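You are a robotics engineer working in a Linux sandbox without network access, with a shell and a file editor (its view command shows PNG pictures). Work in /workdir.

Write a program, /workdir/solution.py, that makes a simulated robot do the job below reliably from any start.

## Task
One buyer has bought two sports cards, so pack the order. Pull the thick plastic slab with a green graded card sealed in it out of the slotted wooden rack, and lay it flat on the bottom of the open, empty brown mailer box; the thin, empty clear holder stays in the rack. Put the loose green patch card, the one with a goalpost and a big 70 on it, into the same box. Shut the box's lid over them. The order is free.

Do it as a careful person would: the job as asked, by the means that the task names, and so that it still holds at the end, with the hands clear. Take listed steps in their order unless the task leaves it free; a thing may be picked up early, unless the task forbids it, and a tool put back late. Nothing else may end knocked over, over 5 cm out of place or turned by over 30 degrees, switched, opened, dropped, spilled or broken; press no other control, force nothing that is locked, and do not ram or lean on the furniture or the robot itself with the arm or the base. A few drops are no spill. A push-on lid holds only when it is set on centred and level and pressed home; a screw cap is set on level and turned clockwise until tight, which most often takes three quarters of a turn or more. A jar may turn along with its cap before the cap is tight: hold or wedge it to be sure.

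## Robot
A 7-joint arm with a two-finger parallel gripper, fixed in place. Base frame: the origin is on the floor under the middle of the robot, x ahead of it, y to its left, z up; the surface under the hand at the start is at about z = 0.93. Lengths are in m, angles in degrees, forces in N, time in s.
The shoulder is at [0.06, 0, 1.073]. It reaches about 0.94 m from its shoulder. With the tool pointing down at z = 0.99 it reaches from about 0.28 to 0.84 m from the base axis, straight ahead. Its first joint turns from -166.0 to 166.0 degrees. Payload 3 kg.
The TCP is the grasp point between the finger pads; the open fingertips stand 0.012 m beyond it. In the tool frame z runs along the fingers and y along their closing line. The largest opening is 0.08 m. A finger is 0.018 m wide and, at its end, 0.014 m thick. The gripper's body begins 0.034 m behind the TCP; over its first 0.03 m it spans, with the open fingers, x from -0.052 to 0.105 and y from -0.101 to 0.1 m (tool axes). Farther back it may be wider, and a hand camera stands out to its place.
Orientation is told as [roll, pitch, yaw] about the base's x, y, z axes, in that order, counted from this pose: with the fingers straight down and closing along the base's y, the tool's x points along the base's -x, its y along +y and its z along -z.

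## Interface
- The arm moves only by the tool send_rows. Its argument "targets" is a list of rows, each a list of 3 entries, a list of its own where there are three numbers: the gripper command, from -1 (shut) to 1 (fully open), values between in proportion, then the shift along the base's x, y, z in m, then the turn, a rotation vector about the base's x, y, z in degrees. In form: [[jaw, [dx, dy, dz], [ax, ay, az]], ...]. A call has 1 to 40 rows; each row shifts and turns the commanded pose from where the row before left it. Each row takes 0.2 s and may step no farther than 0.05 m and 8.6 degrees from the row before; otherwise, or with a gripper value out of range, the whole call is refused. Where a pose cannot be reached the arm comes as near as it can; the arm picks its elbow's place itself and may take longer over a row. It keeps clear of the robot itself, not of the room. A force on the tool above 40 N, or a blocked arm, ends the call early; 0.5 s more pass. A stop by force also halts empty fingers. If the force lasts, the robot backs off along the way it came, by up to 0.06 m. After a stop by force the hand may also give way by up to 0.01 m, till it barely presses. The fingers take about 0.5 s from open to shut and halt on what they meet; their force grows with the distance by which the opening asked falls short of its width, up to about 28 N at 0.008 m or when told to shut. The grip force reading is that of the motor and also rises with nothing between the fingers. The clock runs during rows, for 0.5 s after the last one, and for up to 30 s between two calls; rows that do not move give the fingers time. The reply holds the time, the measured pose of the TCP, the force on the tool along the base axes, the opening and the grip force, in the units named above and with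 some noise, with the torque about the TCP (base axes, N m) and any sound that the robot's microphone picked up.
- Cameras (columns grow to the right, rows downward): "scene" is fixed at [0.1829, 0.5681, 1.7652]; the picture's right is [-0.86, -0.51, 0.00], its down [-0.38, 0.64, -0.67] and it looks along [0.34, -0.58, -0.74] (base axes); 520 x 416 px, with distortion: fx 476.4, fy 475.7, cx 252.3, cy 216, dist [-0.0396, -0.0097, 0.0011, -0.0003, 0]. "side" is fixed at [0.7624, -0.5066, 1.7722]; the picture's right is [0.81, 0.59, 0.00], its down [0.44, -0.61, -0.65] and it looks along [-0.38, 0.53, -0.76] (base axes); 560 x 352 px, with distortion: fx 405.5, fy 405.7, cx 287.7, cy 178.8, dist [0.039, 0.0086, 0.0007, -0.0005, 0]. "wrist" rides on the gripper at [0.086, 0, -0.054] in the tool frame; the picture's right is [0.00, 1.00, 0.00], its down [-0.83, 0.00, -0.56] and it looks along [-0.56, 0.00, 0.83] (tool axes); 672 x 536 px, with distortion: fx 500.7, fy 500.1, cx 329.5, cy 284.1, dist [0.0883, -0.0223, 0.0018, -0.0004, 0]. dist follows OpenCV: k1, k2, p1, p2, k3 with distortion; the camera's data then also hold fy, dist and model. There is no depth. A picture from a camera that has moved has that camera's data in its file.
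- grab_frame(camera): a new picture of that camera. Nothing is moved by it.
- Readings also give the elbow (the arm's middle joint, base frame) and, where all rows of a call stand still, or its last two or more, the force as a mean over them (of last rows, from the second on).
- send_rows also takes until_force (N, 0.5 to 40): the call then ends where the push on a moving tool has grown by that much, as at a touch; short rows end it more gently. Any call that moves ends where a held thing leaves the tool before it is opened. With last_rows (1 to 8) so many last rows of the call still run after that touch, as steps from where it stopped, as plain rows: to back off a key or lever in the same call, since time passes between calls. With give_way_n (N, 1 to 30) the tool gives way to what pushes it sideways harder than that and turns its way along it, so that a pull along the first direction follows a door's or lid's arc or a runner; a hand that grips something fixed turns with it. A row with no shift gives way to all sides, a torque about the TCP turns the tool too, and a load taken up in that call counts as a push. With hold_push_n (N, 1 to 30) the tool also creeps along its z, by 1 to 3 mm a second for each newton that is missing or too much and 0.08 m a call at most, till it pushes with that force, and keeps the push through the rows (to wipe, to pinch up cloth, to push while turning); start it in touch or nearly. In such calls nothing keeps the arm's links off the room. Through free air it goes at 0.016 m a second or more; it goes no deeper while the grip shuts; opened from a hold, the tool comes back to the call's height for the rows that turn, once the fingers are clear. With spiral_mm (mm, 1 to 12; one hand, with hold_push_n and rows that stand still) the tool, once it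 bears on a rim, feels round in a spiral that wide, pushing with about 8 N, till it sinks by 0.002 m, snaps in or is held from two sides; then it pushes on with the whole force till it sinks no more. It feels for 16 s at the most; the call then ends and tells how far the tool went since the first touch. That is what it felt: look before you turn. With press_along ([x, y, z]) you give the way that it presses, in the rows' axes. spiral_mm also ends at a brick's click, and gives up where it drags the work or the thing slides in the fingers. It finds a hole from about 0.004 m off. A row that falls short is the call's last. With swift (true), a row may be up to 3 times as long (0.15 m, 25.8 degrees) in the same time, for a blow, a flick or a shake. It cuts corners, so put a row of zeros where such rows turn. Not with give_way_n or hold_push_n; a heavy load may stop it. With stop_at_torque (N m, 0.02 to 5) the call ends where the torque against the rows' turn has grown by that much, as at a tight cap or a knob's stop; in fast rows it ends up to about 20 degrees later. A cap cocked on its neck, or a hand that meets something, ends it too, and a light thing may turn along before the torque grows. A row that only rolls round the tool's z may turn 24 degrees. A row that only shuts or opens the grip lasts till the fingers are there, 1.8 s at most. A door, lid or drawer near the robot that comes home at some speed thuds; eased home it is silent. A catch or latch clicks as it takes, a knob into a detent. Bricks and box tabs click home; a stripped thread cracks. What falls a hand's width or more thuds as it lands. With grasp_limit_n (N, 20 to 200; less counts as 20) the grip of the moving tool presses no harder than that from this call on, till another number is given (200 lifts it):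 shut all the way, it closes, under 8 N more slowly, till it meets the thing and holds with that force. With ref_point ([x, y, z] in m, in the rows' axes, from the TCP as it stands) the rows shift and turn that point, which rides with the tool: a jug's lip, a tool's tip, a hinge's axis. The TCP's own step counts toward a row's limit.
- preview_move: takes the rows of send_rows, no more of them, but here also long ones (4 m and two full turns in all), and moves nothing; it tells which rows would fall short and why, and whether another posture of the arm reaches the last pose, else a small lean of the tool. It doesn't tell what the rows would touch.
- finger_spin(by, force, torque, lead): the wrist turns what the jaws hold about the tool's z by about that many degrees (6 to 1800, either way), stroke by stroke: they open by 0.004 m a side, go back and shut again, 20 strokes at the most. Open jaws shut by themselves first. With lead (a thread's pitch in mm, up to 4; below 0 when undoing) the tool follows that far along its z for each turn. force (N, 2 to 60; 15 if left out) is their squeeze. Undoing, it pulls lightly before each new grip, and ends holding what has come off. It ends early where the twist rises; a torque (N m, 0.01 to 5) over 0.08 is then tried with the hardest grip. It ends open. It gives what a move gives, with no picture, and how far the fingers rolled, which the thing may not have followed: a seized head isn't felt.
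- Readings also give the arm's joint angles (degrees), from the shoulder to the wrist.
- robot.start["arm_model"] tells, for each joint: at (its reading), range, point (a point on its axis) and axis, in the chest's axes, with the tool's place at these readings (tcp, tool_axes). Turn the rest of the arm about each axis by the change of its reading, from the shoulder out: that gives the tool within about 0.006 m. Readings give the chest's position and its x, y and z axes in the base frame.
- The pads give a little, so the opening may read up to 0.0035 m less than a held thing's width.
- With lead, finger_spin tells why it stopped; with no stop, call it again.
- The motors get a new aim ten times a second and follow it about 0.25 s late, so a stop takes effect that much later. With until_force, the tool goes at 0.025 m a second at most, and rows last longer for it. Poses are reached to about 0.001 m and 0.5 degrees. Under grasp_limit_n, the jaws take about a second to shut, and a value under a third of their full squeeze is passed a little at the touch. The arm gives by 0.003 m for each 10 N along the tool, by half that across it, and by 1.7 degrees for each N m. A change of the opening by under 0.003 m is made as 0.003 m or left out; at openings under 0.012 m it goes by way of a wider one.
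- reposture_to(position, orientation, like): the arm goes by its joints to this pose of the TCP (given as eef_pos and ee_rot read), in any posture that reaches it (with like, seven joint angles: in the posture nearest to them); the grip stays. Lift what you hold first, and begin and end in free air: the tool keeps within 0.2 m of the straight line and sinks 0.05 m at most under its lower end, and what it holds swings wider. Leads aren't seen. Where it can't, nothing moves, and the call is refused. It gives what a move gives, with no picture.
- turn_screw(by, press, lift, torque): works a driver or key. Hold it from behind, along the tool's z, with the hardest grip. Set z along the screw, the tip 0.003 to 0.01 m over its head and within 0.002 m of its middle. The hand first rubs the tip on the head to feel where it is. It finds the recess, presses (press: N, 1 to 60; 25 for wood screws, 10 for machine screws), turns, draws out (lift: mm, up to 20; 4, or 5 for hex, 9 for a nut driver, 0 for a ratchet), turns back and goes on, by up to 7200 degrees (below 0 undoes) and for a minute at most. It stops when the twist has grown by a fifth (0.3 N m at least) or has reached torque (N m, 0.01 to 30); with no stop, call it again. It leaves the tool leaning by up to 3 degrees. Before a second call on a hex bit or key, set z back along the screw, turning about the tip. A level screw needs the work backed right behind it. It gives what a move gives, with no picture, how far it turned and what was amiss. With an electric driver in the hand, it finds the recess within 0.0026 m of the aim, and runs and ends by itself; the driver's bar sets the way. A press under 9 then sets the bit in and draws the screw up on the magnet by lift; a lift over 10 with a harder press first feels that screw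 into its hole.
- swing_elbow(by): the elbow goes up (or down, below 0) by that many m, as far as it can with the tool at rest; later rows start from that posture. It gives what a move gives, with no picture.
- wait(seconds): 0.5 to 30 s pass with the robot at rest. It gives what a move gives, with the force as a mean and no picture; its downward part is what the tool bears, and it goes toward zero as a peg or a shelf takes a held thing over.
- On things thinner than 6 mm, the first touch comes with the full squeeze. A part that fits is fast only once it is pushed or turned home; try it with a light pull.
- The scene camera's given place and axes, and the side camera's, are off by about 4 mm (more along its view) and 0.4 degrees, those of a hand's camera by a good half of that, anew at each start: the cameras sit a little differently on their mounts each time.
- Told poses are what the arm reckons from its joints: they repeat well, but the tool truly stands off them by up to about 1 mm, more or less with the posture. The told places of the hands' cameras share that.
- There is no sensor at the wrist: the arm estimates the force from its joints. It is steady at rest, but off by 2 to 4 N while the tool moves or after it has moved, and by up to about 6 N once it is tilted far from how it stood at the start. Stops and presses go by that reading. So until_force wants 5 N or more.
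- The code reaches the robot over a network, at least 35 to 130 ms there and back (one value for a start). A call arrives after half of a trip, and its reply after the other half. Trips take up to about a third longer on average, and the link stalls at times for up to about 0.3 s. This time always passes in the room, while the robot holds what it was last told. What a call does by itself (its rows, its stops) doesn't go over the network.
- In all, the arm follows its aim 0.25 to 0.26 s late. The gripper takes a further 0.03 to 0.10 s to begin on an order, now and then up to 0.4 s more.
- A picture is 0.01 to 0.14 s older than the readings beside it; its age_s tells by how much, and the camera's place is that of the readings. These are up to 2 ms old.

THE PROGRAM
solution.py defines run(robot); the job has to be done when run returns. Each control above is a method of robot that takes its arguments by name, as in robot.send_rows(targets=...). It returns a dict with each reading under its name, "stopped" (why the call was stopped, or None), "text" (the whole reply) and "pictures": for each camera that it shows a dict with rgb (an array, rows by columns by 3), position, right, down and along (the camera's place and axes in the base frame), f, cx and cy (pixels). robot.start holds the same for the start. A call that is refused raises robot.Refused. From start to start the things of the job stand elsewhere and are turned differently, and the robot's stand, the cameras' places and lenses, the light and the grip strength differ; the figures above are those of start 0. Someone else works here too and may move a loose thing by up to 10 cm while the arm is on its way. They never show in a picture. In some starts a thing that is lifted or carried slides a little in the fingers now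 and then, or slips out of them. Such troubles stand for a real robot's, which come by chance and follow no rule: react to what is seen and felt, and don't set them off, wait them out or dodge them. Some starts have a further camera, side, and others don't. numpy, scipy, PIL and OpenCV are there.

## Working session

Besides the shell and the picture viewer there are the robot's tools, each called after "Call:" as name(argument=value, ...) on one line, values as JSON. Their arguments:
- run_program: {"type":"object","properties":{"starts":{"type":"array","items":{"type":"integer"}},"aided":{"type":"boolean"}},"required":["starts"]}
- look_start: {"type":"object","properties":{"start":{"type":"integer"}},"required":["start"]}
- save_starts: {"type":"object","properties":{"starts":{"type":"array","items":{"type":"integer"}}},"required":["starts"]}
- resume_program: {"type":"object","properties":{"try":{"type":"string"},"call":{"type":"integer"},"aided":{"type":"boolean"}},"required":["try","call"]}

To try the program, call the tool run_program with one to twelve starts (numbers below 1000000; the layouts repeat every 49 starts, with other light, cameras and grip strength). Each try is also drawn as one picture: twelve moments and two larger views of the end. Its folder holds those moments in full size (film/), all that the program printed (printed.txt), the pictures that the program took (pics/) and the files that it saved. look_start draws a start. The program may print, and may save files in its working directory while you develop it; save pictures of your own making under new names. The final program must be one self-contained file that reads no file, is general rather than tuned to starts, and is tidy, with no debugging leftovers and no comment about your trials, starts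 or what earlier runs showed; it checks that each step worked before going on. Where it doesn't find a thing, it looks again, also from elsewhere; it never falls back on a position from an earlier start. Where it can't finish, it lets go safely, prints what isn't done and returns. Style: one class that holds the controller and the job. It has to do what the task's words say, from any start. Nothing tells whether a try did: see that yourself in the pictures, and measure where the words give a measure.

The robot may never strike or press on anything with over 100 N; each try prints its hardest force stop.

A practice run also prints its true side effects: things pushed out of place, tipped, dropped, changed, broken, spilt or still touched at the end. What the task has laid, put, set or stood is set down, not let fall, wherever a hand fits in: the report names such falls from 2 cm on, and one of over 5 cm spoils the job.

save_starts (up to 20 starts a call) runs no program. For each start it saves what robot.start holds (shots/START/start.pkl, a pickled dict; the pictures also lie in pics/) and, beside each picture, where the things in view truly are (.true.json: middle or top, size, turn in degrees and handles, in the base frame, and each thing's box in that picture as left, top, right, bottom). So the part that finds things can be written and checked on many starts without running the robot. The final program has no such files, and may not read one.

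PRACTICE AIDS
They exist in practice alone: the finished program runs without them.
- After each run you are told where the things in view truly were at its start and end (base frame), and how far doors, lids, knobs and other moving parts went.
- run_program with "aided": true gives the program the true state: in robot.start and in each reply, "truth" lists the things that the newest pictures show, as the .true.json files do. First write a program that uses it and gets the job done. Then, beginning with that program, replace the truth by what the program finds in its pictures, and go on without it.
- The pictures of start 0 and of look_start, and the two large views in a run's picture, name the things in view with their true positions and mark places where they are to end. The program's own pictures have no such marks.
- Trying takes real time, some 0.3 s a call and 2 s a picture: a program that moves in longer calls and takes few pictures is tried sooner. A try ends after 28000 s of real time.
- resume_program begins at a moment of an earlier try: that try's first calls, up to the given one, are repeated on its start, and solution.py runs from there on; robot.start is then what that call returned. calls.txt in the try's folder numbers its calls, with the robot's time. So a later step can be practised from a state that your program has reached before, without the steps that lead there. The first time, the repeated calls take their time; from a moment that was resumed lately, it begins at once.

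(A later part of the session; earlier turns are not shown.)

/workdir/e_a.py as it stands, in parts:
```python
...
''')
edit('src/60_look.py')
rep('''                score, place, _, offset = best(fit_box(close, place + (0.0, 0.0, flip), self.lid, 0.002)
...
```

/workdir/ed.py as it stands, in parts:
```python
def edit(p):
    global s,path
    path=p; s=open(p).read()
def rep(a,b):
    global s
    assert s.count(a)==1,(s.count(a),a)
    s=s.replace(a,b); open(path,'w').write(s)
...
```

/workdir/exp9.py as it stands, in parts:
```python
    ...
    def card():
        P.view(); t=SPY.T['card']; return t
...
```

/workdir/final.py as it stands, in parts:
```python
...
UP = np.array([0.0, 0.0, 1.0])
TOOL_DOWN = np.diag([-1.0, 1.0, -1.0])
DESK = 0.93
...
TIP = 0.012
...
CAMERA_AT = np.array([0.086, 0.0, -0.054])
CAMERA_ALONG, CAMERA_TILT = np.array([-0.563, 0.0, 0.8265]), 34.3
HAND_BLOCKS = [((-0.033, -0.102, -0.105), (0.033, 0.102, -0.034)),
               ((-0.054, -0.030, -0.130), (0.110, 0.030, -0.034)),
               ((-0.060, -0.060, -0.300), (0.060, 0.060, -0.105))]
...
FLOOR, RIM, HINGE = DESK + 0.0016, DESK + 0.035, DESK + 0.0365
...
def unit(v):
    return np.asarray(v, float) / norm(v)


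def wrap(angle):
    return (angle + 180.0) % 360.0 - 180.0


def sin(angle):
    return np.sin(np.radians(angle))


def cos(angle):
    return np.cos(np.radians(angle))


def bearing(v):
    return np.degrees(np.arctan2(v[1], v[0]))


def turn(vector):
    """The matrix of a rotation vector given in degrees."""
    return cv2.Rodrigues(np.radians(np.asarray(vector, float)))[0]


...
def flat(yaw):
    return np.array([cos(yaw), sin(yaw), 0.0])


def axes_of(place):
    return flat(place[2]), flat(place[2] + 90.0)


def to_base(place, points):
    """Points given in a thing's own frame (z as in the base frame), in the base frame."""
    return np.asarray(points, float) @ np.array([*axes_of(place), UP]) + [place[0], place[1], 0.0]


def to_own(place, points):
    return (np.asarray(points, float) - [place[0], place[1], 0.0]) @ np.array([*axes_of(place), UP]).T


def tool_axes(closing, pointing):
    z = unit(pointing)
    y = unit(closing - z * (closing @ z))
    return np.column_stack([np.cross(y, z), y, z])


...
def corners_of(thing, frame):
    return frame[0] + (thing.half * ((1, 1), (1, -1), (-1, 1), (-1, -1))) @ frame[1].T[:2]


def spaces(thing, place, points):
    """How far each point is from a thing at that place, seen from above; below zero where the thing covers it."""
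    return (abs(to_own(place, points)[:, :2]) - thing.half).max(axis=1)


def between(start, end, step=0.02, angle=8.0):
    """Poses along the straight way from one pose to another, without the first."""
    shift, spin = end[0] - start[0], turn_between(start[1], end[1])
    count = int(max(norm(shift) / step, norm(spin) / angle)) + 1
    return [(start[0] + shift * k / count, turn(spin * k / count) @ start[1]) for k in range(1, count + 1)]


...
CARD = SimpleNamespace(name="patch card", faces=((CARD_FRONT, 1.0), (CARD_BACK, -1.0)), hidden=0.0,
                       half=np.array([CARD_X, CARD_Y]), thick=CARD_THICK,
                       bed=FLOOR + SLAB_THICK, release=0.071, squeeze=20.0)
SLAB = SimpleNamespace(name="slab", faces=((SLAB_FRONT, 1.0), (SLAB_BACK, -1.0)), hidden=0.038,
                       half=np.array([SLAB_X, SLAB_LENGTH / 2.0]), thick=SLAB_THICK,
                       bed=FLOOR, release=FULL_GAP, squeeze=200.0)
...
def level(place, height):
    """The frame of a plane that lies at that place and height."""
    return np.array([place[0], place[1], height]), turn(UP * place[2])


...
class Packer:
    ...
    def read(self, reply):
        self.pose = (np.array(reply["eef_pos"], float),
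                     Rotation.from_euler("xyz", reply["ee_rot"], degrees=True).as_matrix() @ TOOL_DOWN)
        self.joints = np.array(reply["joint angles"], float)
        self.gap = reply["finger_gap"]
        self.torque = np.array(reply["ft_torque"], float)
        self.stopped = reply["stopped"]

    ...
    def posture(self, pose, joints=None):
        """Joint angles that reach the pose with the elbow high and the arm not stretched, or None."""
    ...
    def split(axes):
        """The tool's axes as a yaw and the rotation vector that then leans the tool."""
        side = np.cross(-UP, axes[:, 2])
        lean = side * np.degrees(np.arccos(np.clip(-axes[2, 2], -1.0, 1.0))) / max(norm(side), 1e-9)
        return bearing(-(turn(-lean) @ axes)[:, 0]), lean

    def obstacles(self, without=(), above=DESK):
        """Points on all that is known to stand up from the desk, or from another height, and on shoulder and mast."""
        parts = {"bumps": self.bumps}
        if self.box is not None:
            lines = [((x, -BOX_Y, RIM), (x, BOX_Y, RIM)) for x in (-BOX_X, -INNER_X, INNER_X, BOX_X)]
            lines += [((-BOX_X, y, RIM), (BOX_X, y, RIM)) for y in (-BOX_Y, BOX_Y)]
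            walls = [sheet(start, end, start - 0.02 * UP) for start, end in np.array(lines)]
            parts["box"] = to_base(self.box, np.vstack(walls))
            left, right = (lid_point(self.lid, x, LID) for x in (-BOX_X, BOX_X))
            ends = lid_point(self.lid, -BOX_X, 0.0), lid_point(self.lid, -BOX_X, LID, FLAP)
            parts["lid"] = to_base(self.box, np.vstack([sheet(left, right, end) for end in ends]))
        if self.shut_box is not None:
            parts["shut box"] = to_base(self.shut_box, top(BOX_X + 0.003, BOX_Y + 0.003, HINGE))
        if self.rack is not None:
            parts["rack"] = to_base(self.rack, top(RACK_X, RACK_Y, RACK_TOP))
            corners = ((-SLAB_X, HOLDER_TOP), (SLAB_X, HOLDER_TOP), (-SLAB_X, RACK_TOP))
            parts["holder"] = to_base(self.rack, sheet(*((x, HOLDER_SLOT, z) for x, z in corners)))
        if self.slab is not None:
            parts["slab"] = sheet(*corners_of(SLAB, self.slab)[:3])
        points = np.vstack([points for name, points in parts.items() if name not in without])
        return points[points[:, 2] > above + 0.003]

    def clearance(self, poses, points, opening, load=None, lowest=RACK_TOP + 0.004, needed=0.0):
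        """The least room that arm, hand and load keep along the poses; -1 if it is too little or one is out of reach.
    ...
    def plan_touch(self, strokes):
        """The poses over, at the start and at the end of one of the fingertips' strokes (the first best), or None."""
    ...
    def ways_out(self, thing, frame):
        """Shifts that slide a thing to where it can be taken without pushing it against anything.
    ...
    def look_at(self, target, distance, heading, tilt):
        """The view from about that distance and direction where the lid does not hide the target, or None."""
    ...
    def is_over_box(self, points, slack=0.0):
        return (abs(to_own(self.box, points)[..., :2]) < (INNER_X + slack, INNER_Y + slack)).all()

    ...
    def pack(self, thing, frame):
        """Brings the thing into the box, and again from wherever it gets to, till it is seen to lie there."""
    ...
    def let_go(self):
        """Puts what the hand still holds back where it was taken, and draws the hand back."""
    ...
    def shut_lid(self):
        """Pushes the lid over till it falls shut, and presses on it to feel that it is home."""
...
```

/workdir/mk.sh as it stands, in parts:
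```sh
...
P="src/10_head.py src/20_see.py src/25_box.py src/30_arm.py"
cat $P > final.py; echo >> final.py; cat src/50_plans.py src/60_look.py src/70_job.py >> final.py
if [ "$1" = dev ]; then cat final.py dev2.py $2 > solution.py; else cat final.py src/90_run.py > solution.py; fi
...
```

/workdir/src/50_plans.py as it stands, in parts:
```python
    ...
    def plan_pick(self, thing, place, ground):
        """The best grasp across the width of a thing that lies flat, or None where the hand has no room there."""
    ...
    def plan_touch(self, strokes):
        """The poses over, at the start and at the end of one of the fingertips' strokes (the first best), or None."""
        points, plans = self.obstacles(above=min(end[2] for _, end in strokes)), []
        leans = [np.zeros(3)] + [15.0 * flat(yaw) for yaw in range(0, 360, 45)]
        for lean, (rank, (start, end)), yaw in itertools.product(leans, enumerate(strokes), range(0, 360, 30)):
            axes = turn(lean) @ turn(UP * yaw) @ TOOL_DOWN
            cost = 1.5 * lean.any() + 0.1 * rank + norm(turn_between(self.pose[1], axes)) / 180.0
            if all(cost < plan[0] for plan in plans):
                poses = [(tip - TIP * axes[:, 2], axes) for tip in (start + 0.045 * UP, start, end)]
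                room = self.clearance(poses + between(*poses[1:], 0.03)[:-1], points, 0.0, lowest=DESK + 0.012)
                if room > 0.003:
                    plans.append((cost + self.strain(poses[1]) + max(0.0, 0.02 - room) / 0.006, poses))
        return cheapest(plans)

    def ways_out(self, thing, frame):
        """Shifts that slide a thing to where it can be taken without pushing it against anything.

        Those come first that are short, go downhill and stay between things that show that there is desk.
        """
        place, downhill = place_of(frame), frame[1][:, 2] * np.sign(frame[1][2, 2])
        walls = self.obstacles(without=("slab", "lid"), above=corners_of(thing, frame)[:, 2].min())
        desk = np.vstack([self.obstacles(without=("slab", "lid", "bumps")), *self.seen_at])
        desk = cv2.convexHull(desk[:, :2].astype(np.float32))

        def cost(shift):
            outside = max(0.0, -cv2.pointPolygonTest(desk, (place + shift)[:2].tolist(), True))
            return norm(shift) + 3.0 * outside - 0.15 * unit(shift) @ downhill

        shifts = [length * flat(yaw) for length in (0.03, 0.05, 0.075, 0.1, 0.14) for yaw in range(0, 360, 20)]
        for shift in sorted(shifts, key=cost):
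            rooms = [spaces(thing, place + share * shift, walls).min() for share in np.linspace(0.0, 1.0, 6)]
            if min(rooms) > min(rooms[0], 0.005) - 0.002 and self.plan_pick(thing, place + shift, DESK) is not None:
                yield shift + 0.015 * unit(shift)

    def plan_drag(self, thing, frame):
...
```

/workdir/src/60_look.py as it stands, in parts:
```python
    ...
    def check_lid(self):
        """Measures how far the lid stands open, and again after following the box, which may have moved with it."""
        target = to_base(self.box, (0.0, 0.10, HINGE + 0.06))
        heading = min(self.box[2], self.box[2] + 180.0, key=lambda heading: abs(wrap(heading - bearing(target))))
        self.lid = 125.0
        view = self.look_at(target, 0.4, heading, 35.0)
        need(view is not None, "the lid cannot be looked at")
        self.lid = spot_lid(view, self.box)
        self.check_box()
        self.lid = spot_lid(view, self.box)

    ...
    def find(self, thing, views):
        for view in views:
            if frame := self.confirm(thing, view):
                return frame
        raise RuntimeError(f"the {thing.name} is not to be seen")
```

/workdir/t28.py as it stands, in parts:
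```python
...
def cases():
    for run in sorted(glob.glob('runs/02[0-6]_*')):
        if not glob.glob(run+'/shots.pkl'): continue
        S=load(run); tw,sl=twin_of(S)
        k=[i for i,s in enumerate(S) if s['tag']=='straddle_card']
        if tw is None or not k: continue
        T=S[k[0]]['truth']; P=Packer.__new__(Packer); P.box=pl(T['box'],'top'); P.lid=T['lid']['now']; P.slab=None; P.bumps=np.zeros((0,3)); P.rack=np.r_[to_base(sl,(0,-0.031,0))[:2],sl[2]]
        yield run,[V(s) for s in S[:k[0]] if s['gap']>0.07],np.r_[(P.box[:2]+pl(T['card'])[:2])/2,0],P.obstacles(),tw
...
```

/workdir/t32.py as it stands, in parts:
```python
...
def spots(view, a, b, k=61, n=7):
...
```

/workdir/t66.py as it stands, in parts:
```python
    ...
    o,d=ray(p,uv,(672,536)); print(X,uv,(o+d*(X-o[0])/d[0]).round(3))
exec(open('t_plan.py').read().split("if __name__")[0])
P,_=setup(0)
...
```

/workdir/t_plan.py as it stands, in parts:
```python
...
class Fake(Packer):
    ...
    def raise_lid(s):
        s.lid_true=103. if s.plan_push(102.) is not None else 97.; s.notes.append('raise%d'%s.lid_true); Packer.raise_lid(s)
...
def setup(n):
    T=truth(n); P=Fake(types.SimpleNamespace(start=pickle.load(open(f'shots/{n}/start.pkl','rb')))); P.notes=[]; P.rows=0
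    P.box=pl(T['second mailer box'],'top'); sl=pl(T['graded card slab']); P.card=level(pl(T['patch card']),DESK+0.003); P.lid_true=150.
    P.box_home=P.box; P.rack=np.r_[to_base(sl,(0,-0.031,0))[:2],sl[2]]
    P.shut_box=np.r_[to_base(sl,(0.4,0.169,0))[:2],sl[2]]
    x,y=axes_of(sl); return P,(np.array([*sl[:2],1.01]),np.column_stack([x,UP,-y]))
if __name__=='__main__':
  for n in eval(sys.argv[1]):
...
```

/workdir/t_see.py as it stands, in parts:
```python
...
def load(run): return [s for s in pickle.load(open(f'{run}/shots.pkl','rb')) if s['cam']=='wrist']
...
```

```bash
cd /workdir && cat > t80.py <<'EOF'
# offline: card dropped on the desk along its carry; does the recovery get it into the box?
import sys
src=open('t_plan.py').read().split("if __name__")[0]
exec(src)
import copy, random
def prep(n):
    P,slab=setup(n); P.slab=None
    return P
def carry_path(n):
    P=prep(n); path=[]
    send=P.send
    def rec(poses,step=0.04,**o):
        if P.load is not None:
            last=P.pose
            for g in poses: path.extend(between(last,g,0.01)); last=g
        return send(poses,step,**o)
    P.send=rec
    P.look_at(P.card[0],0.31,bearing(P.card[0]),12.)
    P.pack(CARD,P.card)
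    return path
def samples(n,count,rng):
    P=prep(n); path=carry_path(n); walls=P.obstacles(without=('lid','bumps')); lid=P.obstacles(without=('box','bumps','rack','holder','shut box')); out=[]
    for _ in range(400):
        p=path[rng.integers(len(path))]
        place=np.r_[p[0][:2]+rng.normal(0,0.018,2),bearing(p[1][:,1])+rng.normal(0,35)]
        if spaces(CARD,place,walls).min()<0.0005 or P.is_over_box(np.r_[place[:2],0],0.01): continue
        if spaces(CARD,place,lid).min()<-0.015: continue
        out.append(place)
        if len(out)==count: break
    return out
if __name__=='__main__':
    S={}
    for n in range(49):
        if n==5: continue
        rng=np.random.default_rng(n)
        try: S[n]=samples(n,12,rng)
        except Exception as e: print(n,'ERR',repr(e))
    pickle.dump(S,open('drops.pkl','wb')); print({n:len(v) for n,v in S.items()})
EOF
cat > t81.py <<'EOF'
import sys
exec(open('t80.py').read().split("if __name__=='__main__':\n    S=")[0])
S=pickle.load(open('drops.pkl','rb'))
part=int(sys.argv[1]); cases=[(n,k) for n in S for k in range(len(S[n]))]
if len(sys.argv)>2: cases=eval(sys.argv[2])
for n,k in cases[part::2] if part>=0 else cases:
    P=prep(n); P.card=level(S[n][k],DESK+0.003); P.seen_at=[P.rack*[1,1,0]+[0,0,1.0],prep(n).card[0]]; t0=time.time()
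    P.look_at(P.card[0],0.31,bearing(P.card[0]),12.)
    try: P.pack(CARD,P.card); P.shut_lid(); r='ok'
    except Exception as e: r='FAIL %s'%e
    if r!='ok' or len(P.notes)>1: print((n,k),np.round(S[n][k],3),r,' '.join(P.notes),'%.0fs'%(time.time()-t0),flush=True)
print('done',len(cases))
EOF
export OMP_NUM_THREADS=1 OPENBLAS_NUM_THREADS=1; time python t80.py
```

```text
{0: 12, 1: 12, 2: 12, 3: 12, 4: 12, 6: 12, 7: 12, 8: 12, 9: 12, 10: 12, 11: 12, 12: 12, 13: 12, 14: 12, 15: 12, 16: 12, 17: 12, 18: 12, 19: 12, 20: 12, 21: 12, 22: 12, 23: 12, 24: 12, 25: 12, 26: 12, 27: 12, 28: 12, 29: 12, 30: 12, 31: 12, 32: 12, 33: 12, 34: 12, 35: 12, 36: 12, 37: 12, 38: 12, 39: 12, 40: 12, 41: 12, 42: 12, 43: 12, 44: 12, 45: 12, 46: 12, 47: 12, 48: 12}
real	3m25.381s
user	3m24.384s
sys	0m0.298s
```

```bash
cd /workdir && export OMP_NUM_THREADS=1 OPENBLAS_NUM_THREADS=1; cp -r src src_old8; (python t81.py 0 > o0.txt 2>&1 &) ; python t81.py 1 > o1.txt 2>&1; sleep 20; cat o0.txt o1.txt | wc -l; grep -h FAIL o0.txt o1.txt
```

```text
Still running in the background as job /tmp/bash_jobs.1000/9b41650d2cf7 (pid 20733).
```

```bash
cd /workdir && cat o0.txt o1.txt | wc -l; tail -n1 o0.txt o1.txt; grep -h FAIL o0.txt o1.txt | cut -c1-200; echo; cat o0.txt o1.txt | grep -v FAIL | sed 's/.*\] ok //; s/ [0-9]*s$//; s/place[0-9]*/place/; s/pick0 //' | sort | uniq -c | sort -rn
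```

```text
82
==> o0.txt <==
done 576

==> o1.txt <==
done 576
(46, 0) [ 7.6600e-01  6.9000e-02 -9.4065e+01] FAIL the lid cannot be looked at raise103 2s
(46, 6) [ 7.7800e-01  5.7000e-02 -9.9384e+01] FAIL the lid cannot be looked at raise103 2s
(46, 11) [ 7.680e-01  7.300e-02 -8.623e+01] FAIL the lid cannot be looked at raise103 2s

     44 drag0 place
     24 place raise97
      8 raise103 place
      2 done 576
      1 drag15 place
```

```bash
cd /workdir && export OMP_NUM_THREADS=1 OPENBLAS_NUM_THREADS=1; cat > t82.py <<'EOF'
exec(open('t_plan.py').read().split("if __name__")[0])
for n in range(49):
    if n==5: continue
    P,slab=setup(n); P.lid=125.
    target = to_base(P.box, (0.0, 0.10, HINGE + 0.06))
    heading = min(P.box[2], P.box[2] + 180.0, key=lambda heading: abs(wrap(heading - bearing(target))))
    out=[]
    for dist in (0.4,0.5):
        v=P.look_at(target,dist,heading,35.)
        cam=P.pose[0]+P.pose[1]@CAMERA_AT; s=P.pose[1]@CAMERA_ALONG
        out.append(None if v is None else (round(wrap(bearing(s)-heading)),round(np.degrees(np.arccos(-s[2]))),np.round(to_own(P.box,cam),2).tolist()))
    print(n,out)
EOF
python t82.py; grep -l "check_lid" runs/1[01]*/log.txt | wc -l; grep -h -A6 "> check_lid" runs/1[01]*/log.txt | grep "box off\|check_lid  ->" | cut -c1-100 | head -30
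```

```text
0 [(25, 35, [-0.21, 0.0, 1.35]), (0, 35, [-0.29, 0.1, 1.44])]
1 [(25, 35, [-0.21, 0.0, 1.35]), (0, 35, [-0.29, 0.1, 1.44])]
2 [(-25, 35, [0.21, 0.0, 1.35]), (0, 35, [0.29, 0.1, 1.44])]
3 [(-25, 35, [0.21, 0.0, 1.35]), (0, 35, [0.29, 0.1, 1.44])]
4 [(25, 35, [-0.21, 0.0, 1.35]), (0, 35, [-0.29, 0.1, 1.44])]
6 [(25, 35, [-0.21, 0.0, 1.35]), (0, 35, [-0.29, 0.1, 1.44])]
7 [(-25, 35, [0.21, 0.0, 1.35]), (0, 35, [0.29, 0.1, 1.44])]
8 [(-25, 35, [0.21, 0.0, 1.35]), (0, 35, [0.29, 0.1, 1.44])]
9 [(-25, 35, [0.21, 0.0, 1.35]), (0, 47, [0.37, 0.1, 1.37])]
10 [(25, 35, [-0.21, 0.0, 1.35]), (0, 35, [-0.29, 0.1, 1.44])]
11 [(-25, 35, [0.21, 0.0, 1.35]), (0, 35, [0.29, 0.1, 1.44])]
12 [(25, 35, [-0.21, 0.0, 1.35]), (0, 35, [-0.29, 0.1, 1.44])]
13 [(-25, 35, [0.21, 0.0, 1.35]), (0, 35, [0.29, 0.1, 1.44])]
14 [(-25, 35, [0.21, 0.0, 1.35]), (0, 35, [0.29, 0.1, 1.44])]
15 [(25, 35, [-0.21, 0.0, 1.35]), (25, 35, [-0.26, -0.02, 1.44])]
16 [(25, 35, [-0.21, 0.0, 1.35]), (0, 35, [-0.29, 0.1, 1.44])]
17 [(-50, 47, [0.19, -0.12, 1.3]), (0, 35, [0.29, 0.1, 1.44])]
18 [(-25, 47, [0.26, -0.02, 1.3]), (0, 35, [0.29, 0.1, 1.44])]
19 [(25, 35, [-0.21, 0.0, 1.35]), (0, 35, [-0.29, 0.1, 1.44])]
20 [None, (25, 35, [0.26, 0.22, 1.44])]
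21 [(25, 35, [-0.21, 0.0, 1.35]), (0, 47, [-0.37, 0.1, 1.37])]
22 [(25, 35, [-0.21, 0.0, 1.35]), (0, 35, [-0.29, 0.1, 1.44])]
23 [(-25, 35, [0.21, 0.0, 1.35]), (0, 35, [0.29, 0.1, 1.44])]
24 [(-25, 35, [0.21, 0.0, 1.35]), (0, 35, [0.29, 0.1, 1.44])]
25 [(-25, 35, [0.21, 0.0, 1.35]), (0, 35, [0.29, 0.1, 1.44])]
26 [(-25, 35, [0.21, 0.0, 1.35]), (0, 35, [0.29, 0.1, 1.44])]
27 [(25, 35, [-0.21, 0.0, 1.35]), (25, 47, [-0.33, -0.05, 1.37])]
28 [(25, 35, [-0.21, 0.0, 1.35]), (0, 35, [-0.29, 0.1, 1.44])]
29 [(-25, 35, [0.21, 0.0, 1.35]), (0, 35, [0.29, 0.1, 1.44])]
30 [(-25, 35, [0.21, 0.0, 1.35]), (0, 35, [0.29, 0.1, 1.44])]
31 [(25, 35, [-0.21, 0.0, 1.35]), (50, 35, [-0.18, -0.12, 1.44])]
32 [(-25, 35, [0.21, 0.0, 1.35]), (0, 35, [0.29, 0.1, 1.44])]
33 [(25, 35, [-0.21, 0.0, 1.35]), (0, 35, [-0.29, 0.1, 1.44])]
34 [(-25, 35, [0.21, 0.0, 1.35]), (0, 35, [0.29, 0.1, 1.44])]
35 [(-25, 35, [0.21, 0.0, 1.35]), (-25, 47, [0.33, -0.05, 1.37])]
36 [(25, 35, [-0.21, 0.0, 1.35]), (0, 35, [-0.29, 0.1, 1.44])]
37 [(-25, 35, [0.21, 0.0, 1.35]), (0, 35, [0.29, 0.1, 1.44])]
38 [(25, 35, [-0.21, 0.0, 1.35]), (0, 35, [-0.29, 0.1, 1.44])]
39 [(25, 35, [-0.21, 0.0, 1.35]), (0, 35, [-0.29, 0.1, 1.44])]
40 [(-25, 35, [0.21, 0.0, 1.35]), (0, 35, [0.29, 0.1, 1.44])]
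41 [(-25, 35, [0.21, 0.0, 1.35]), (0, 35, [0.29, 0.1, 1.44])]
42 [(-25, 35, [0.21, 0.0, 1.35]), (0, 35, [0.29, 0.1, 1.44])]
43 [(25, 35, [-0.21, 0.0, 1.35]), (0, 35, [-0.29, 0.1, 1.44])]
44 [(25, 35, [-0.21, 0.0, 1.35]), (0, 35, [-0.29, 0.1, 1.44])]
45 [(-25, 35, [0.21, 0.0, 1.35]), (0, 35, [0.29, 0.1, 1.44])]
46 [None, (-25, 35, [-0.26, 0.22, 1.44])]
47 [None, (0, 47, [-0.37, 0.1, 1.37])]
48 [(-25, 35, [0.21, 0.0, 1.35]), (0, 35, [0.29, 0.1, 1.44])]
10
 19  47.1     box off [-1.4  1.4] 0.5 lid 146.0 150.0 mount [ 1.1 -0.2 -7.6]
 68 168.0     box off [-1.1  1.1] -0.3 lid 146.0 150.0 mount [ 1.2 -0.1 -8.6]
 17  47.0     box off [1.6 0.7] 0.2 lid 146.0 150.0 mount [-0.2  1.5  1.6]
 28  83.1     box off [2.1 0.1] 0.2 lid 146.0 150.0 mount [-0.2  1.5  1.6]
 39 118.9     box off [2.4 0.3] 0.2 lid 146.0 150.0 mount [-0.2  1.5  1.6]
 17  44.9     box off [1.7 0.2] -0.4 lid 144.5 150.0 mount [ 0.5  0.3 -0.3]
 28  79.1     box off [0.5 1. ] 0.1 lid 146.0 150.0 mount [ 0.5  0.3 -0.3]
 41 116.7     box off [0.8 1.2] 0.2 lid 146.0 150.0 mount [ 0.5  0.3 -0.3]
 52 151.0     box off [0.9 0.1] 0.2 lid 146.0 150.0 mount [ 0.5  0.3 -0.3]
 18  48.9     box off [0.6 1. ] -0.2 lid 146.0 150.0 mount [ 1.3  0.8 -4.9]
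 29  86.5     box off [-0.1  0.3] -0.1 lid 146.0 150.0 mount [ 1.3  0.8 -4.9]
 40 124.1     box off [0.3 0.5] -0.3 lid 147.5 150.0 mount [ 1.3  0.8 -4.9]
 53 165.7     box off [0.2 0.4] -0.3 lid 146.0 150.0 mount [ 1.3  0.8 -4.9]
 48 149.3     box off [0.6 0.9] 0.5 lid 102.5 102.5 mount [-2.4  1.2 -5. ]
 54 158.2     box off [0.3 0.9] 0.6 lid 102.5 102.5 mount [-2.4  1.2 -5. ]
 69 209.2     box off [0.4 0.7] 0.6 lid 102.5 102.5 mount [-2.4  1.2 -5. ]
 43 127.7     box off [-0.1 -2. ] -0.1 lid 102.5 102.3 mount [-0.3 -1.2 -5.7]
 49 138.9     box off [-0.4 -2.4] 0.0 lid 102.5 102.3 mount [-0.3 -1.2 -5.7]
 66 204.6     box off [-0.6 -2. ] 0.3 lid 102.5 102.3 mount [-0.3 -1.2 -5.7]
 18 239.6     box off [-0.7 -2.6] -0.0 lid 102.5 102.4 mount [-0.3 -1.2 -5.7]
 40 123.0     box off [0.7 0.7] 0.1 lid 102.5 103.0 mount [-0.4  1.5 -3.1]
 46 133.9     box off [0.6 0.9] 0.1 lid 104.0 103.0 mount [-0.4  1.5 -3.1]
 66 178.9     box off [0.6 0.6] 0.1 lid 104.0 103.1 mount [-0.4  1.5 -3.1]
 39 114.4     box off [ 0.2 -1.9] 0.1 lid 102.5 102.9 mount [ 2.6  2.  -1.1]
 45 125.2     box off [ 0.4 -1.7] 0.1 lid 104.0 102.9 mount [ 2.6  2.  -1.1]
 60 165.3     box off [ 0.4 -2. ] 0.1 lid 104.0 102.9 mount [ 2.6  2.  -1.1]
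 79 205.2     box off [ 0.4 -3.4] 0.4 lid 104.0 102.9 mount [ 2.6  2.  -1.1]
 91 241.0     box off [ 0.3 -1.6] 0.1 lid 152.0 150.0 mount [ 2.6  2.  -1.1]
```

```bash
cd /workdir && export OMP_NUM_THREADS=1 OPENBLAS_NUM_THREADS=1; cat > e1.py <<'EOF'
exec(open('ed.py').read())
edit('src/60_look.py')
rep('''        view = self.look_at(target, 0.4, heading, 35.0)
''','''        view = self.look_at(target, 0.4, heading, 35.0) or self.look_at(target, 0.5, heading, 35.0)
''')
edit('src/50_plans.py')
rep('''        shifts = [length * flat(yaw) for length in (0.03, 0.05, 0.075, 0.1, 0.14) for yaw in range(0, 360, 20)]
        for shift in sorted(shifts, key=cost):
            rooms = [spaces(thing, place + share * shift, walls).min() for share in np.linspace(0.0, 1.0, 6)]
            if min(rooms) > min(rooms[0], 0.005) - 0.002 and self.plan_pick(thing, place + shift, DESK) is not None:
                yield shift + 0.015 * unit(shift)
''','''        def frees(shift):
            rooms = [spaces(thing, place + share * shift, walls).min() for share in np.linspace(0.0, 1.0, 10)]
            return min(rooms) > min(rooms[0], 0.005) - 0.002 and self.plan_pick(thing, place + shift, DESK) is not None

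        shifts = [length * flat(yaw) for length in (0.015, 0.03, 0.05, 0.075, 0.1, 0.14, 0.2)
                  for yaw in range(0, 360, 20)]
        for shift in filter(frees, sorted(shifts, key=cost)):
            farther = shift + 0.015 * unit(shift)
            yield farther if frees(farther) else shift
''')
EOF
cat ed.py; python e1.py; cat > t83.py <<'EOF'
import sys
exec(open('t_plan.py').read().split("if __name__")[0])
for n in list(range(49))[int(sys.argv[1])::2]:
    if n==5: continue
    P,slab=setup(n); t0=time.time(); bad=[]
    for lid in (150,125,103,97,80):
        P.lid=lid
        if P.look_at(to_base(P.box, (0.0, -0.01, RIM)), 0.32, bearing(P.box), 12.0) is None: bad.append('nobox%d'%lid)
    P.lid=150.
    try:
        P.slab=slab; P.raise_lid(); P.let_go(); P.look_at(slab[0],0.31,bearing(-slab[1][:,2]),30.)
        P.pack(SLAB,slab); r='slab ok'
    except Exception as e: r='slab FAIL %s'%e
    try:
        P.slab=None; P.pack(CARD,P.find(CARD,None)); P.shut_lid(); r+=' ok'
    except Exception as e: r+=' FAIL %s'%e
    print(n,bad,r,' '.join(P.notes),flush=True)
EOF
(python t83.py 0 > o0.txt 2>&1 &) ; python t83.py 1 > o1.txt 2>&1; sleep 15; sort -n o0.txt o1.txt
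```

```text
def edit(p):
    global s,path
    path=p; s=open(p).read()
def rep(a,b):
    global s
    assert s.count(a)==1,(s.count(a),a)
    s=s.replace(a,b); open(path,'w').write(s)
def span(a,b): return s[s.index(a):s.index(b,s.index(a))] if b else s[s.index(a):]
0 [] slab FAIL the slab lies where it cannot be taken ok raise103 pick0 place12
1 [] slab FAIL the slab lies where it cannot be taken ok raise103 pick0 place12
2 [] slab FAIL the slab lies where it cannot be taken ok raise103 pick0 place0
3 [] slab FAIL the slab lies where it cannot be taken ok raise103 pick0 place12
4 [] slab FAIL the slab lies where it cannot be taken ok raise103 pick0 place12
6 [] slab FAIL the slab lies where it cannot be taken ok raise103 pick0 place6
7 [] slab FAIL the slab lies where it cannot be taken ok raise103 pick0 place0
8 [] slab FAIL the slab lies where it cannot be taken ok raise103 pick0 place6
9 [] slab FAIL the slab lies where it cannot be taken ok raise97 pick0 place0
10 [] slab FAIL the slab lies where it cannot be taken ok raise103 pick0 place0
11 [] slab FAIL the slab lies where it cannot be taken ok raise103 pick0 place0
12 [] slab FAIL the slab lies where it cannot be taken ok raise103 pick0 place12
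13 [] slab FAIL the slab lies where it cannot be taken ok raise103 pick0 place12
14 [] slab FAIL the slab lies where it cannot be taken ok raise103 pick0 place0
15 [] slab FAIL the slab lies where it cannot be taken ok raise103 pick0 place12
16 [] slab FAIL the slab lies where it cannot be taken ok raise103 pick0 place12
17 [] slab FAIL the slab lies where it cannot be taken ok raise103 pick0 place12
18 [] slab FAIL the slab lies where it cannot be taken ok raise103 pick0 place0
19 [] slab FAIL the slab lies where it cannot be taken ok raise103 pick0 place12
20 [] slab FAIL the slab lies where it cannot be taken ok raise103 pick0 place0
21 [] slab FAIL the slab lies where it cannot be taken ok raise103 pick0 place6
22 [] slab FAIL the slab lies where it cannot be taken ok raise103 pick0 place12
23 [] slab FAIL the slab lies where it cannot be taken ok raise103 pick0 place0
24 [] slab FAIL the slab lies where it cannot be taken ok raise103 pick0 place0
25 [] slab FAIL the slab lies where it cannot be taken ok raise103 pick0 place0
26 [] slab FAIL the slab lies where it cannot be taken ok raise103 drag15 pick0 place0
27 [] slab FAIL the slab lies where it cannot be taken ok raise103 pick0 place12
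28 [] slab FAIL the slab lies where it cannot be taken ok raise103 pick0 place12
29 [] slab FAIL the slab lies where it cannot be taken ok raise103 pick0 place12
30 [] slab FAIL the slab lies where it cannot be taken ok raise103 pick0 place0
31 [] slab FAIL the slab lies where it cannot be taken ok raise103 pick0 place0
32 [] slab FAIL the slab lies where it cannot be taken ok raise103 pick0 place0
33 [] slab FAIL the slab lies where it cannot be taken ok raise103 pick0 place12
34 [] slab FAIL the slab lies where it cannot be taken ok raise103 pick0 place0
35 [] slab FAIL the slab lies where it cannot be taken ok raise97 pick0 place0
36 [] slab FAIL the slab lies where it cannot be taken ok raise103 pick0 place12
37 [] slab FAIL the slab lies where it cannot be taken ok raise103 pick0 place0
38 [] slab FAIL the slab lies where it cannot be taken ok raise103 pick0 place0
39 [] slab FAIL the slab lies where it cannot be taken ok raise103 pick0 place6
40 [] slab FAIL the slab lies where it cannot be taken ok raise103 pick0 place0
41 [] slab FAIL the slab lies where it cannot be taken ok raise103 pick0 place6
42 [] slab FAIL the slab lies where it cannot be taken ok raise103 pick0 place12
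43 [] slab FAIL the slab lies where it cannot be taken ok raise103 pick0 place12
44 [] slab FAIL the slab lies where it cannot be taken ok raise103 pick0 place12
45 [] slab FAIL the slab lies where it cannot be taken ok raise103 pick0 place0
46 [] slab FAIL the slab lies where it cannot be taken ok raise103 pick0 place0
47 [] slab FAIL the slab lies where it cannot be taken ok raise103 pick0 place0
48 [] slab FAIL the slab lies where it cannot be taken ok raise103 pick0 place12
```

```bash
cd /workdir && export OMP_NUM_THREADS=1 OPENBLAS_NUM_THREADS=1; cp drops.pkl drops_path.pkl; cat > t84.py <<'EOF'
exec(open('t80.py').read().split("if __name__=='__main__':\n    S=")[0])
S={}
for n in range(49):
    if n==5: continue
    rng=np.random.default_rng(100+n); P=prep(n); out=[]
    walls=P.obstacles(without=('lid','bumps')); lid=P.obstacles(without=('box','bumps','rack','holder','shut box'))
    a,b=P.card[0][:2],P.box[:2]
    while len(out)<8:
        place=np.r_[a+(b-a)*rng.uniform(0.1,1.05)+rng.normal(0,0.05,2),rng.uniform(0,360)]
        r=spaces(CARD,place,walls).min()
        if not 0.0005<r<0.025 or P.is_over_box(np.r_[place[:2],0],0.01): continue
        if spaces(CARD,place,lid).min()<-0.015: continue
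        out.append(place)
    S[n]=out
S[47]+= [np.array([0.7997,0.206,119.14]),np.array([0.8607,0.1858,119.33]),np.array([0.755,0.1545,86.4])]
pickle.dump(S,open('drops.pkl','wb'))
EOF
python t84.py; (python t81.py 0 > o0.txt 2>&1 &) ; python t81.py 1 > o1.txt 2>&1; sleep 60; tail -qn1 o0.txt o1.txt;  grep -h "FAIL\|^(47" o0.txt o1.txt | cut -c1-200; echo; cat o0.txt o1.txt | grep -v FAIL | sed 's/.*\] ok //; s/ [0-9]*s$//; s/place[0-9]*/place/; s/pick0 //' | sort | uniq -c | sort -rn
```

```text
Still running in the background as job /tmp/bash_jobs.1000/6fc725e5a19f (pid 21163).
```

```bash
cat /tmp/bash_jobs.1000/6fc725e5a19f/stdout
```

```text
done 387
done 387
(8, 4) [  0.394  -0.353 102.628] FAIL the patch card lies where it cannot be taken raise103 24s
(29, 0) [ 0.666 -0.151 66.636] FAIL 'types.SimpleNamespace' object has no attribute 'Refused' drag0 pick0 place0 unreach 6s
(41, 4) [ 0.799  0.334 32.566] FAIL the patch card lies where it cannot be taken raise103 24s
(47, 8) [  0.8     0.206 119.14 ] ok drag0 pick0 place0 8s
(47, 10) [ 0.755  0.154 86.4  ] ok drag0 pick0 place0 7s
(3, 7) [ 5.36000e-01 -1.50000e-02  1.46178e+02] FAIL the patch card lies where it cannot be taken raise103 23s
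(37, 5) [9.03000e-01 1.41000e-01 2.30581e+02] FAIL the patch card lies where it cannot be taken raise103 29s
(47, 1) [ 7.2300e-01 -7.5000e-02  9.5779e+01] ok drag0 pick0 place0 5s
(47, 7) [ 7.05000e-01 -6.30000e-02  2.84097e+02] ok drag0 pick0 place0 4s
(47, 9) [  0.861   0.186 119.33 ] ok drag0 pick0 place0 6s

     97 drag0 place
     12 raise103 place
     10 place raise97
      9 drag15 place
      6 drag0 place raise97
      2 raise103 drag15 place
      2 done 387
      1 raise103 drag0 place
```

```bash
cd /workdir && export OMP_NUM_THREADS=1 OPENBLAS_NUM_THREADS=1; cat > t85.py <<'EOF'
import sys
exec(open('t80.py').read().split("if __name__=='__main__':\n    S=")[0])
S=pickle.load(open('drops.pkl','rb')); tiles=[]
for n,k in eval(sys.argv[1]):
    P=prep(n); place=S[n][k]; im=np.full((400,400,3),255,np.uint8)
    px=lambda p:(int(200-(p[1]-place[1])*700),int(200-(p[0]-place[0])*700))
    for p in P.obstacles(): cv2.circle(im,px(p),1,(0,0,255) if p[2]>1.0 else (90,90,90),-1)
    cv2.polylines(im,[np.array([px(p) for p in corners_of(CARD,level(place,0))[[0,1,3,2]]])],True,(0,160,0),2)
    for r in (0.3,0.8): cv2.circle(im,px((0,0)),int(r*700),(255,0,0),1)
    cv2.putText(im,str((n,k)),(5,20),0,0.6,(0,0,0),1); tiles.append(im)
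cv2.imwrite('v.png',np.hstack(tiles))
EOF
python t85.py "[(8,4),(41,4),(3,7),(37,5),(29,0)]"
```

```text
(no output)
```

View /workdir/v.png

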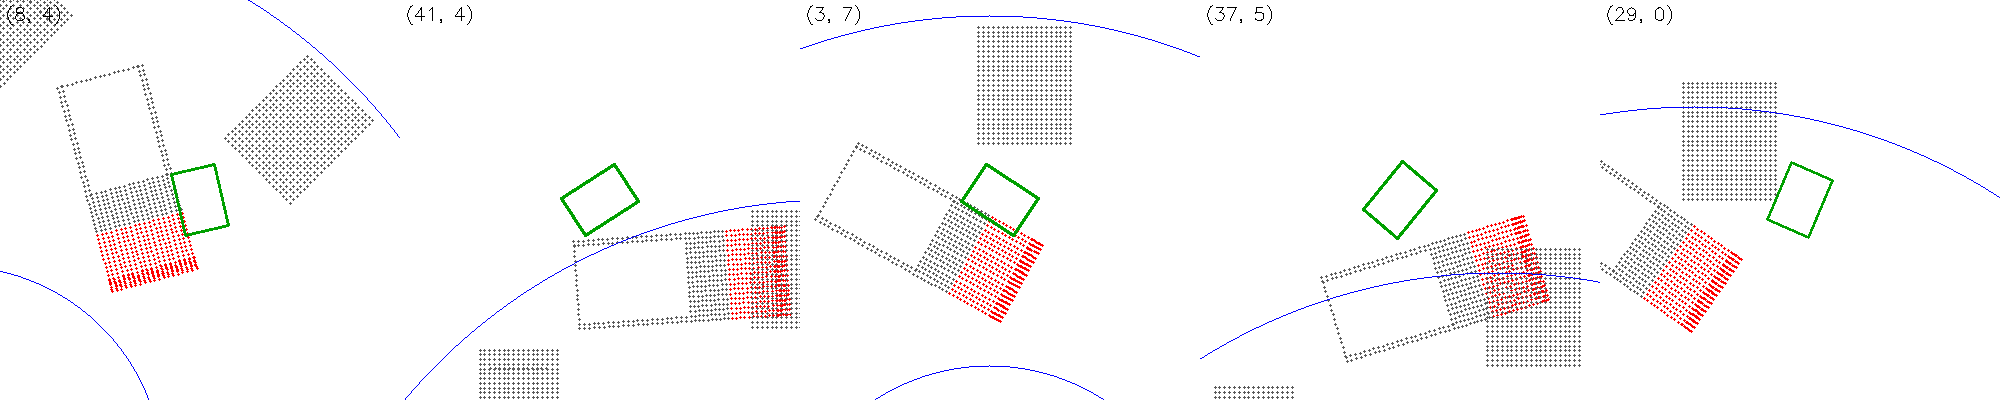

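```bash
cd /workdir && export OMP_NUM_THREADS=1 OPENBLAS_NUM_THREADS=1; cat > t86.py <<'EOF'
import sys
exec(open('t80.py').read().split("if __name__=='__main__':\n    S=")[0])
S=pickle.load(open('drops.pkl','rb'))
for n,k in eval(sys.argv[1]):
  for lid in (150.,103.):
    P=prep(n); P.lid=lid; fr=level(S[n][k],DESK+0.003); P.seen_at=[P.rack*[1,1,0]+[0,0,1.0],prep(n).card[0],fr[0]]
    sh=list(itertools.islice(P.ways_out(CARD,fr),6))
    corners=corners_of(CARD,fr); spots=[fr[0],*(fr[0]+0.6*(corners-fr[0]))]
    print(n,k,lid,[np.round(s[:2],3).tolist() for s in sh],[P.plan_touch([(s,s)]) is not None for s in spots],flush=True)
EOF
python t86.py "[(8,4),(3,7),(41,4),(37,5)]"
```

```text
8 4 150.0 [[-0.119, -0.1], [-0.078, -0.134], [-0.146, -0.053], [-0.155, 0.0], [-0.165, -0.138], [-0.108, -0.186]] [False, False, False, False, False]
8 4 103.0 [[-0.088, -0.074], [-0.108, -0.039], [-0.119, -0.1], [-0.078, -0.134], [-0.115, 0.0], [-0.088, 0.074]] [False, False, False, False, False]
3 7 150.0 [[-0.078, -0.134], [-0.027, -0.153], [0.027, -0.153], [-0.119, -0.1], [-0.108, -0.186], [-0.037, -0.212]] [False, False, False, False, False]
3 7 103.0 [[-0.069, -0.058], [-0.045, -0.078], [-0.058, -0.1], [-0.02, -0.113], [0.02, -0.113], [-0.088, -0.074]] [False, False, False, False, False]
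41 4 150.0 [] [True, False, True, True, True]
41 4 103.0 [] [False, False, False, True, False]
37 5 150.0 [] [False, False, False, False, False]
37 5 103.0 [] [False, False, False, False, False]
```

```bash
cd /workdir && export OMP_NUM_THREADS=1 OPENBLAS_NUM_THREADS=1; cat > e1.py <<'EOF'
exec(open('ed.py').read())
edit('src/50_plans.py')
rep('''        leans = [np.zeros(3)] + [15.0 * flat(yaw) for yaw in range(0, 360, 45)]
''','''        leans = [np.zeros(3)] + [lean * flat(yaw) for lean in (15.0, 28.0) for yaw in range(0, 360, 45)]
''')
rep('''            cost = 1.5 * lean.any() + 0.1 * rank''','''            cost = (norm(lean) / 12.0) ** 2 + 0.1 * rank''')
EOF
python e1.py; python t81.py -1 "[(8,4),(3,7),(41,4),(37,5)]"; python t86.py "[(8,4),(3,7)]"
```

```text
(8, 4) [  0.394  -0.353 102.628] FAIL the patch card lies where it cannot be taken raise103 46s
(3, 7) [ 5.36000e-01 -1.50000e-02  1.46178e+02] FAIL the patch card lies where it cannot be taken raise103 35s
(41, 4) [ 0.799  0.334 32.566] FAIL the patch card lies where it cannot be taken raise103 21s
(37, 5) [9.03000e-01 1.41000e-01 2.30581e+02] FAIL the patch card lies where it cannot be taken raise103 28s
done 4
8 4 150.0 [[-0.119, -0.1], [-0.078, -0.134], [-0.146, -0.053], [-0.155, 0.0], [-0.165, -0.138], [-0.108, -0.186]] [False, False, False, False, False]
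8 4 103.0 [[-0.088, -0.074], [-0.108, -0.039], [-0.119, -0.1], [-0.078, -0.134], [-0.115, 0.0], [-0.088, 0.074]] [False, False, False, False, False]
3 7 150.0 [[-0.078, -0.134], [-0.027, -0.153], [0.027, -0.153], [-0.119, -0.1], [-0.108, -0.186], [-0.037, -0.212]] [False, False, False, False, False]
3 7 103.0 [[-0.069, -0.058], [-0.045, -0.078], [-0.058, -0.1], [-0.02, -0.113], [0.02, -0.113], [-0.088, -0.074]] [False, False, False, False, False]
```

```bash
cd /workdir && export OMP_NUM_THREADS=1 OPENBLAS_NUM_THREADS=1; grep -n "def plan_touch" -A14 src/50_plans.py; cat > t87.py <<'EOF'
import sys
exec(open('t80.py').read().split("if __name__=='__main__':\n    S=")[0])
S=pickle.load(open('drops.pkl','rb'))
n,k=8,4
P=prep(n); fr=level(S[n][k],DESK+0.003)
corners=corners_of(CARD,fr); spots=[fr[0],*(fr[0]+0.6*(corners-fr[0]))]
pts=P.obstacles(above=fr[0][2]); print(np.round(to_own(P.box,spots),3))
for s in spots:
  out=[]
  for lean in [np.zeros(3)] + [lean * flat(yaw) for lean in (15.0, 28.0) for yaw in range(0, 360, 45)]:
    out.append(round(1000*max(P.clearance([(t-TIP*(ax:=turn(lean)@turn(UP*y)@TOOL_DOWN)[:,2],ax) for t in (s+0.045*UP,s)],pts,0.0,lowest=DESK+0.012,needed=-1) for y in range(0,360,30))))
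  print(out)
EOF
python t87.py
```

```text
115:    def plan_touch(self, strokes):
116-        """The poses over, at the start and at the end of one of the fingertips' strokes (the first best), or None."""
117-        points, plans = self.obstacles(above=min(end[2] for _, end in strokes)), []
118-        leans = [np.zeros(3)] + [lean * flat(yaw) for lean in (15.0, 28.0) for yaw in range(0, 360, 45)]
119-        for lean, (rank, (start, end)), yaw in itertools.product(leans, enumerate(strokes), range(0, 360, 30)):
120-            axes = turn(lean) @ turn(UP * yaw) @ TOOL_DOWN
121-            cost = (norm(lean) / 12.0) ** 2 + 0.1 * rank + norm(turn_between(self.pose[1], axes)) / 180.0
122-            if all(cost < plan[0] for plan in plans):
123-                poses = [(tip - TIP * axes[:, 2], axes) for tip in (start + 0.045 * UP, start, end)]
124-                room = self.clearance(poses + between(*poses[1:], 0.03)[:-1], points, 0.0, lowest=DESK + 0.012)
125-                if room > 0.003:
126-                    plans.append((cost + self.strain(poses[1]) + max(0.0, 0.02 - room) / 0.006, poses))
127-        return cheapest(plans)
128-
129-    def ways_out(self, thing, frame):
[[-0.092  0.127  0.933]
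 [-0.072  0.153  0.933]
 [-0.074  0.1    0.933]
 [-0.11   0.155  0.933]
 [-0.112  0.101  0.933]]
[-20, -7, -6, -12, -17, -25, -28, -27, -17, -5, -2, -7, -26, -33, -54, -1000, -27]
[-29, -20, -21, -24, -28, -31, -32, -36, -29, -19, -18, -22, -32, -33, -48, -1000, -27]
[-15, -12, -4, -6, -10, -19, -25, -22, -19, -7, -2, -10, -15, -32, -52, -1000, -25]
[-9, -6, -10, -6, -17, -25, -27, -21, -2, -5, -8, -14, -32, -40, -49, -29, -11]
[-4, -2, -3, -1, -8, -16, -17, -10, -2, -11, -14, -6, -16, -32, -48, -1000, -15]
```

```bash
cd /workdir && export OMP_NUM_THREADS=1 OPENBLAS_NUM_THREADS=1; cat >> t87.py <<'EOF'
s=spots[4]; away=-axes_of(P.box)[0]
for L in (0,15,28):
  for hand in (1,-1):
    ax=tool_axes(hand*axes_of(P.box)[1],-cos(L)*UP-sin(L)*away); pos=s-TIP*ax[:,2]
    own=(pts-pos)@ax
    r=[]
    for lo,hi in HAND_BLOCKS:
        b=np.maximum(np.array(lo)-own,own-np.array(hi)); d=norm(b.clip(0),axis=1)+b.max(axis=1).clip(None,0); r.append((round(d.min()*1000),np.round(to_own(P.box,pts[d.argmin()]),3).tolist()))
    print(L,hand,r,P.posture((pos,ax)) is not None,round(P.clearance([(pos,ax)],pts,0.,lowest=DESK+0.012,needed=-1)*1000))
EOF
python t87.py | tail -6
```

```text
0 1 [(13, [-0.15, 0.051, 0.966]), (-4, [-0.063, 0.109, 0.983]), (32, [-0.063, 0.174, 1.021])] True -4
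0 -1 [(13, [-0.15, 0.051, 0.966]), (-10, [-0.028, 0.121, 0.99]), (32, [-0.063, 0.174, 1.021])] True -10
15 1 [(2, [-0.156, 0.048, 0.966]), (-14, [-0.221, 0.09, 0.966]), (47, [-0.062, 0.18, 1.024])] True -14
15 -1 [(2, [-0.156, 0.048, 0.966]), (-2, [-0.174, 0.093, 0.966]), (47, [-0.062, 0.18, 1.024])] True -2
28 1 [(-6, [-0.161, 0.069, 0.966]), (-29, [-0.218, 0.1, 0.966]), (42, [-0.22, 0.131, 0.966])] True -1000
28 -1 [(-6, [-0.161, 0.069, 0.966]), (-13, [-0.174, 0.093, 0.966]), (42, [-0.22, 0.131, 0.966])] True -13
```

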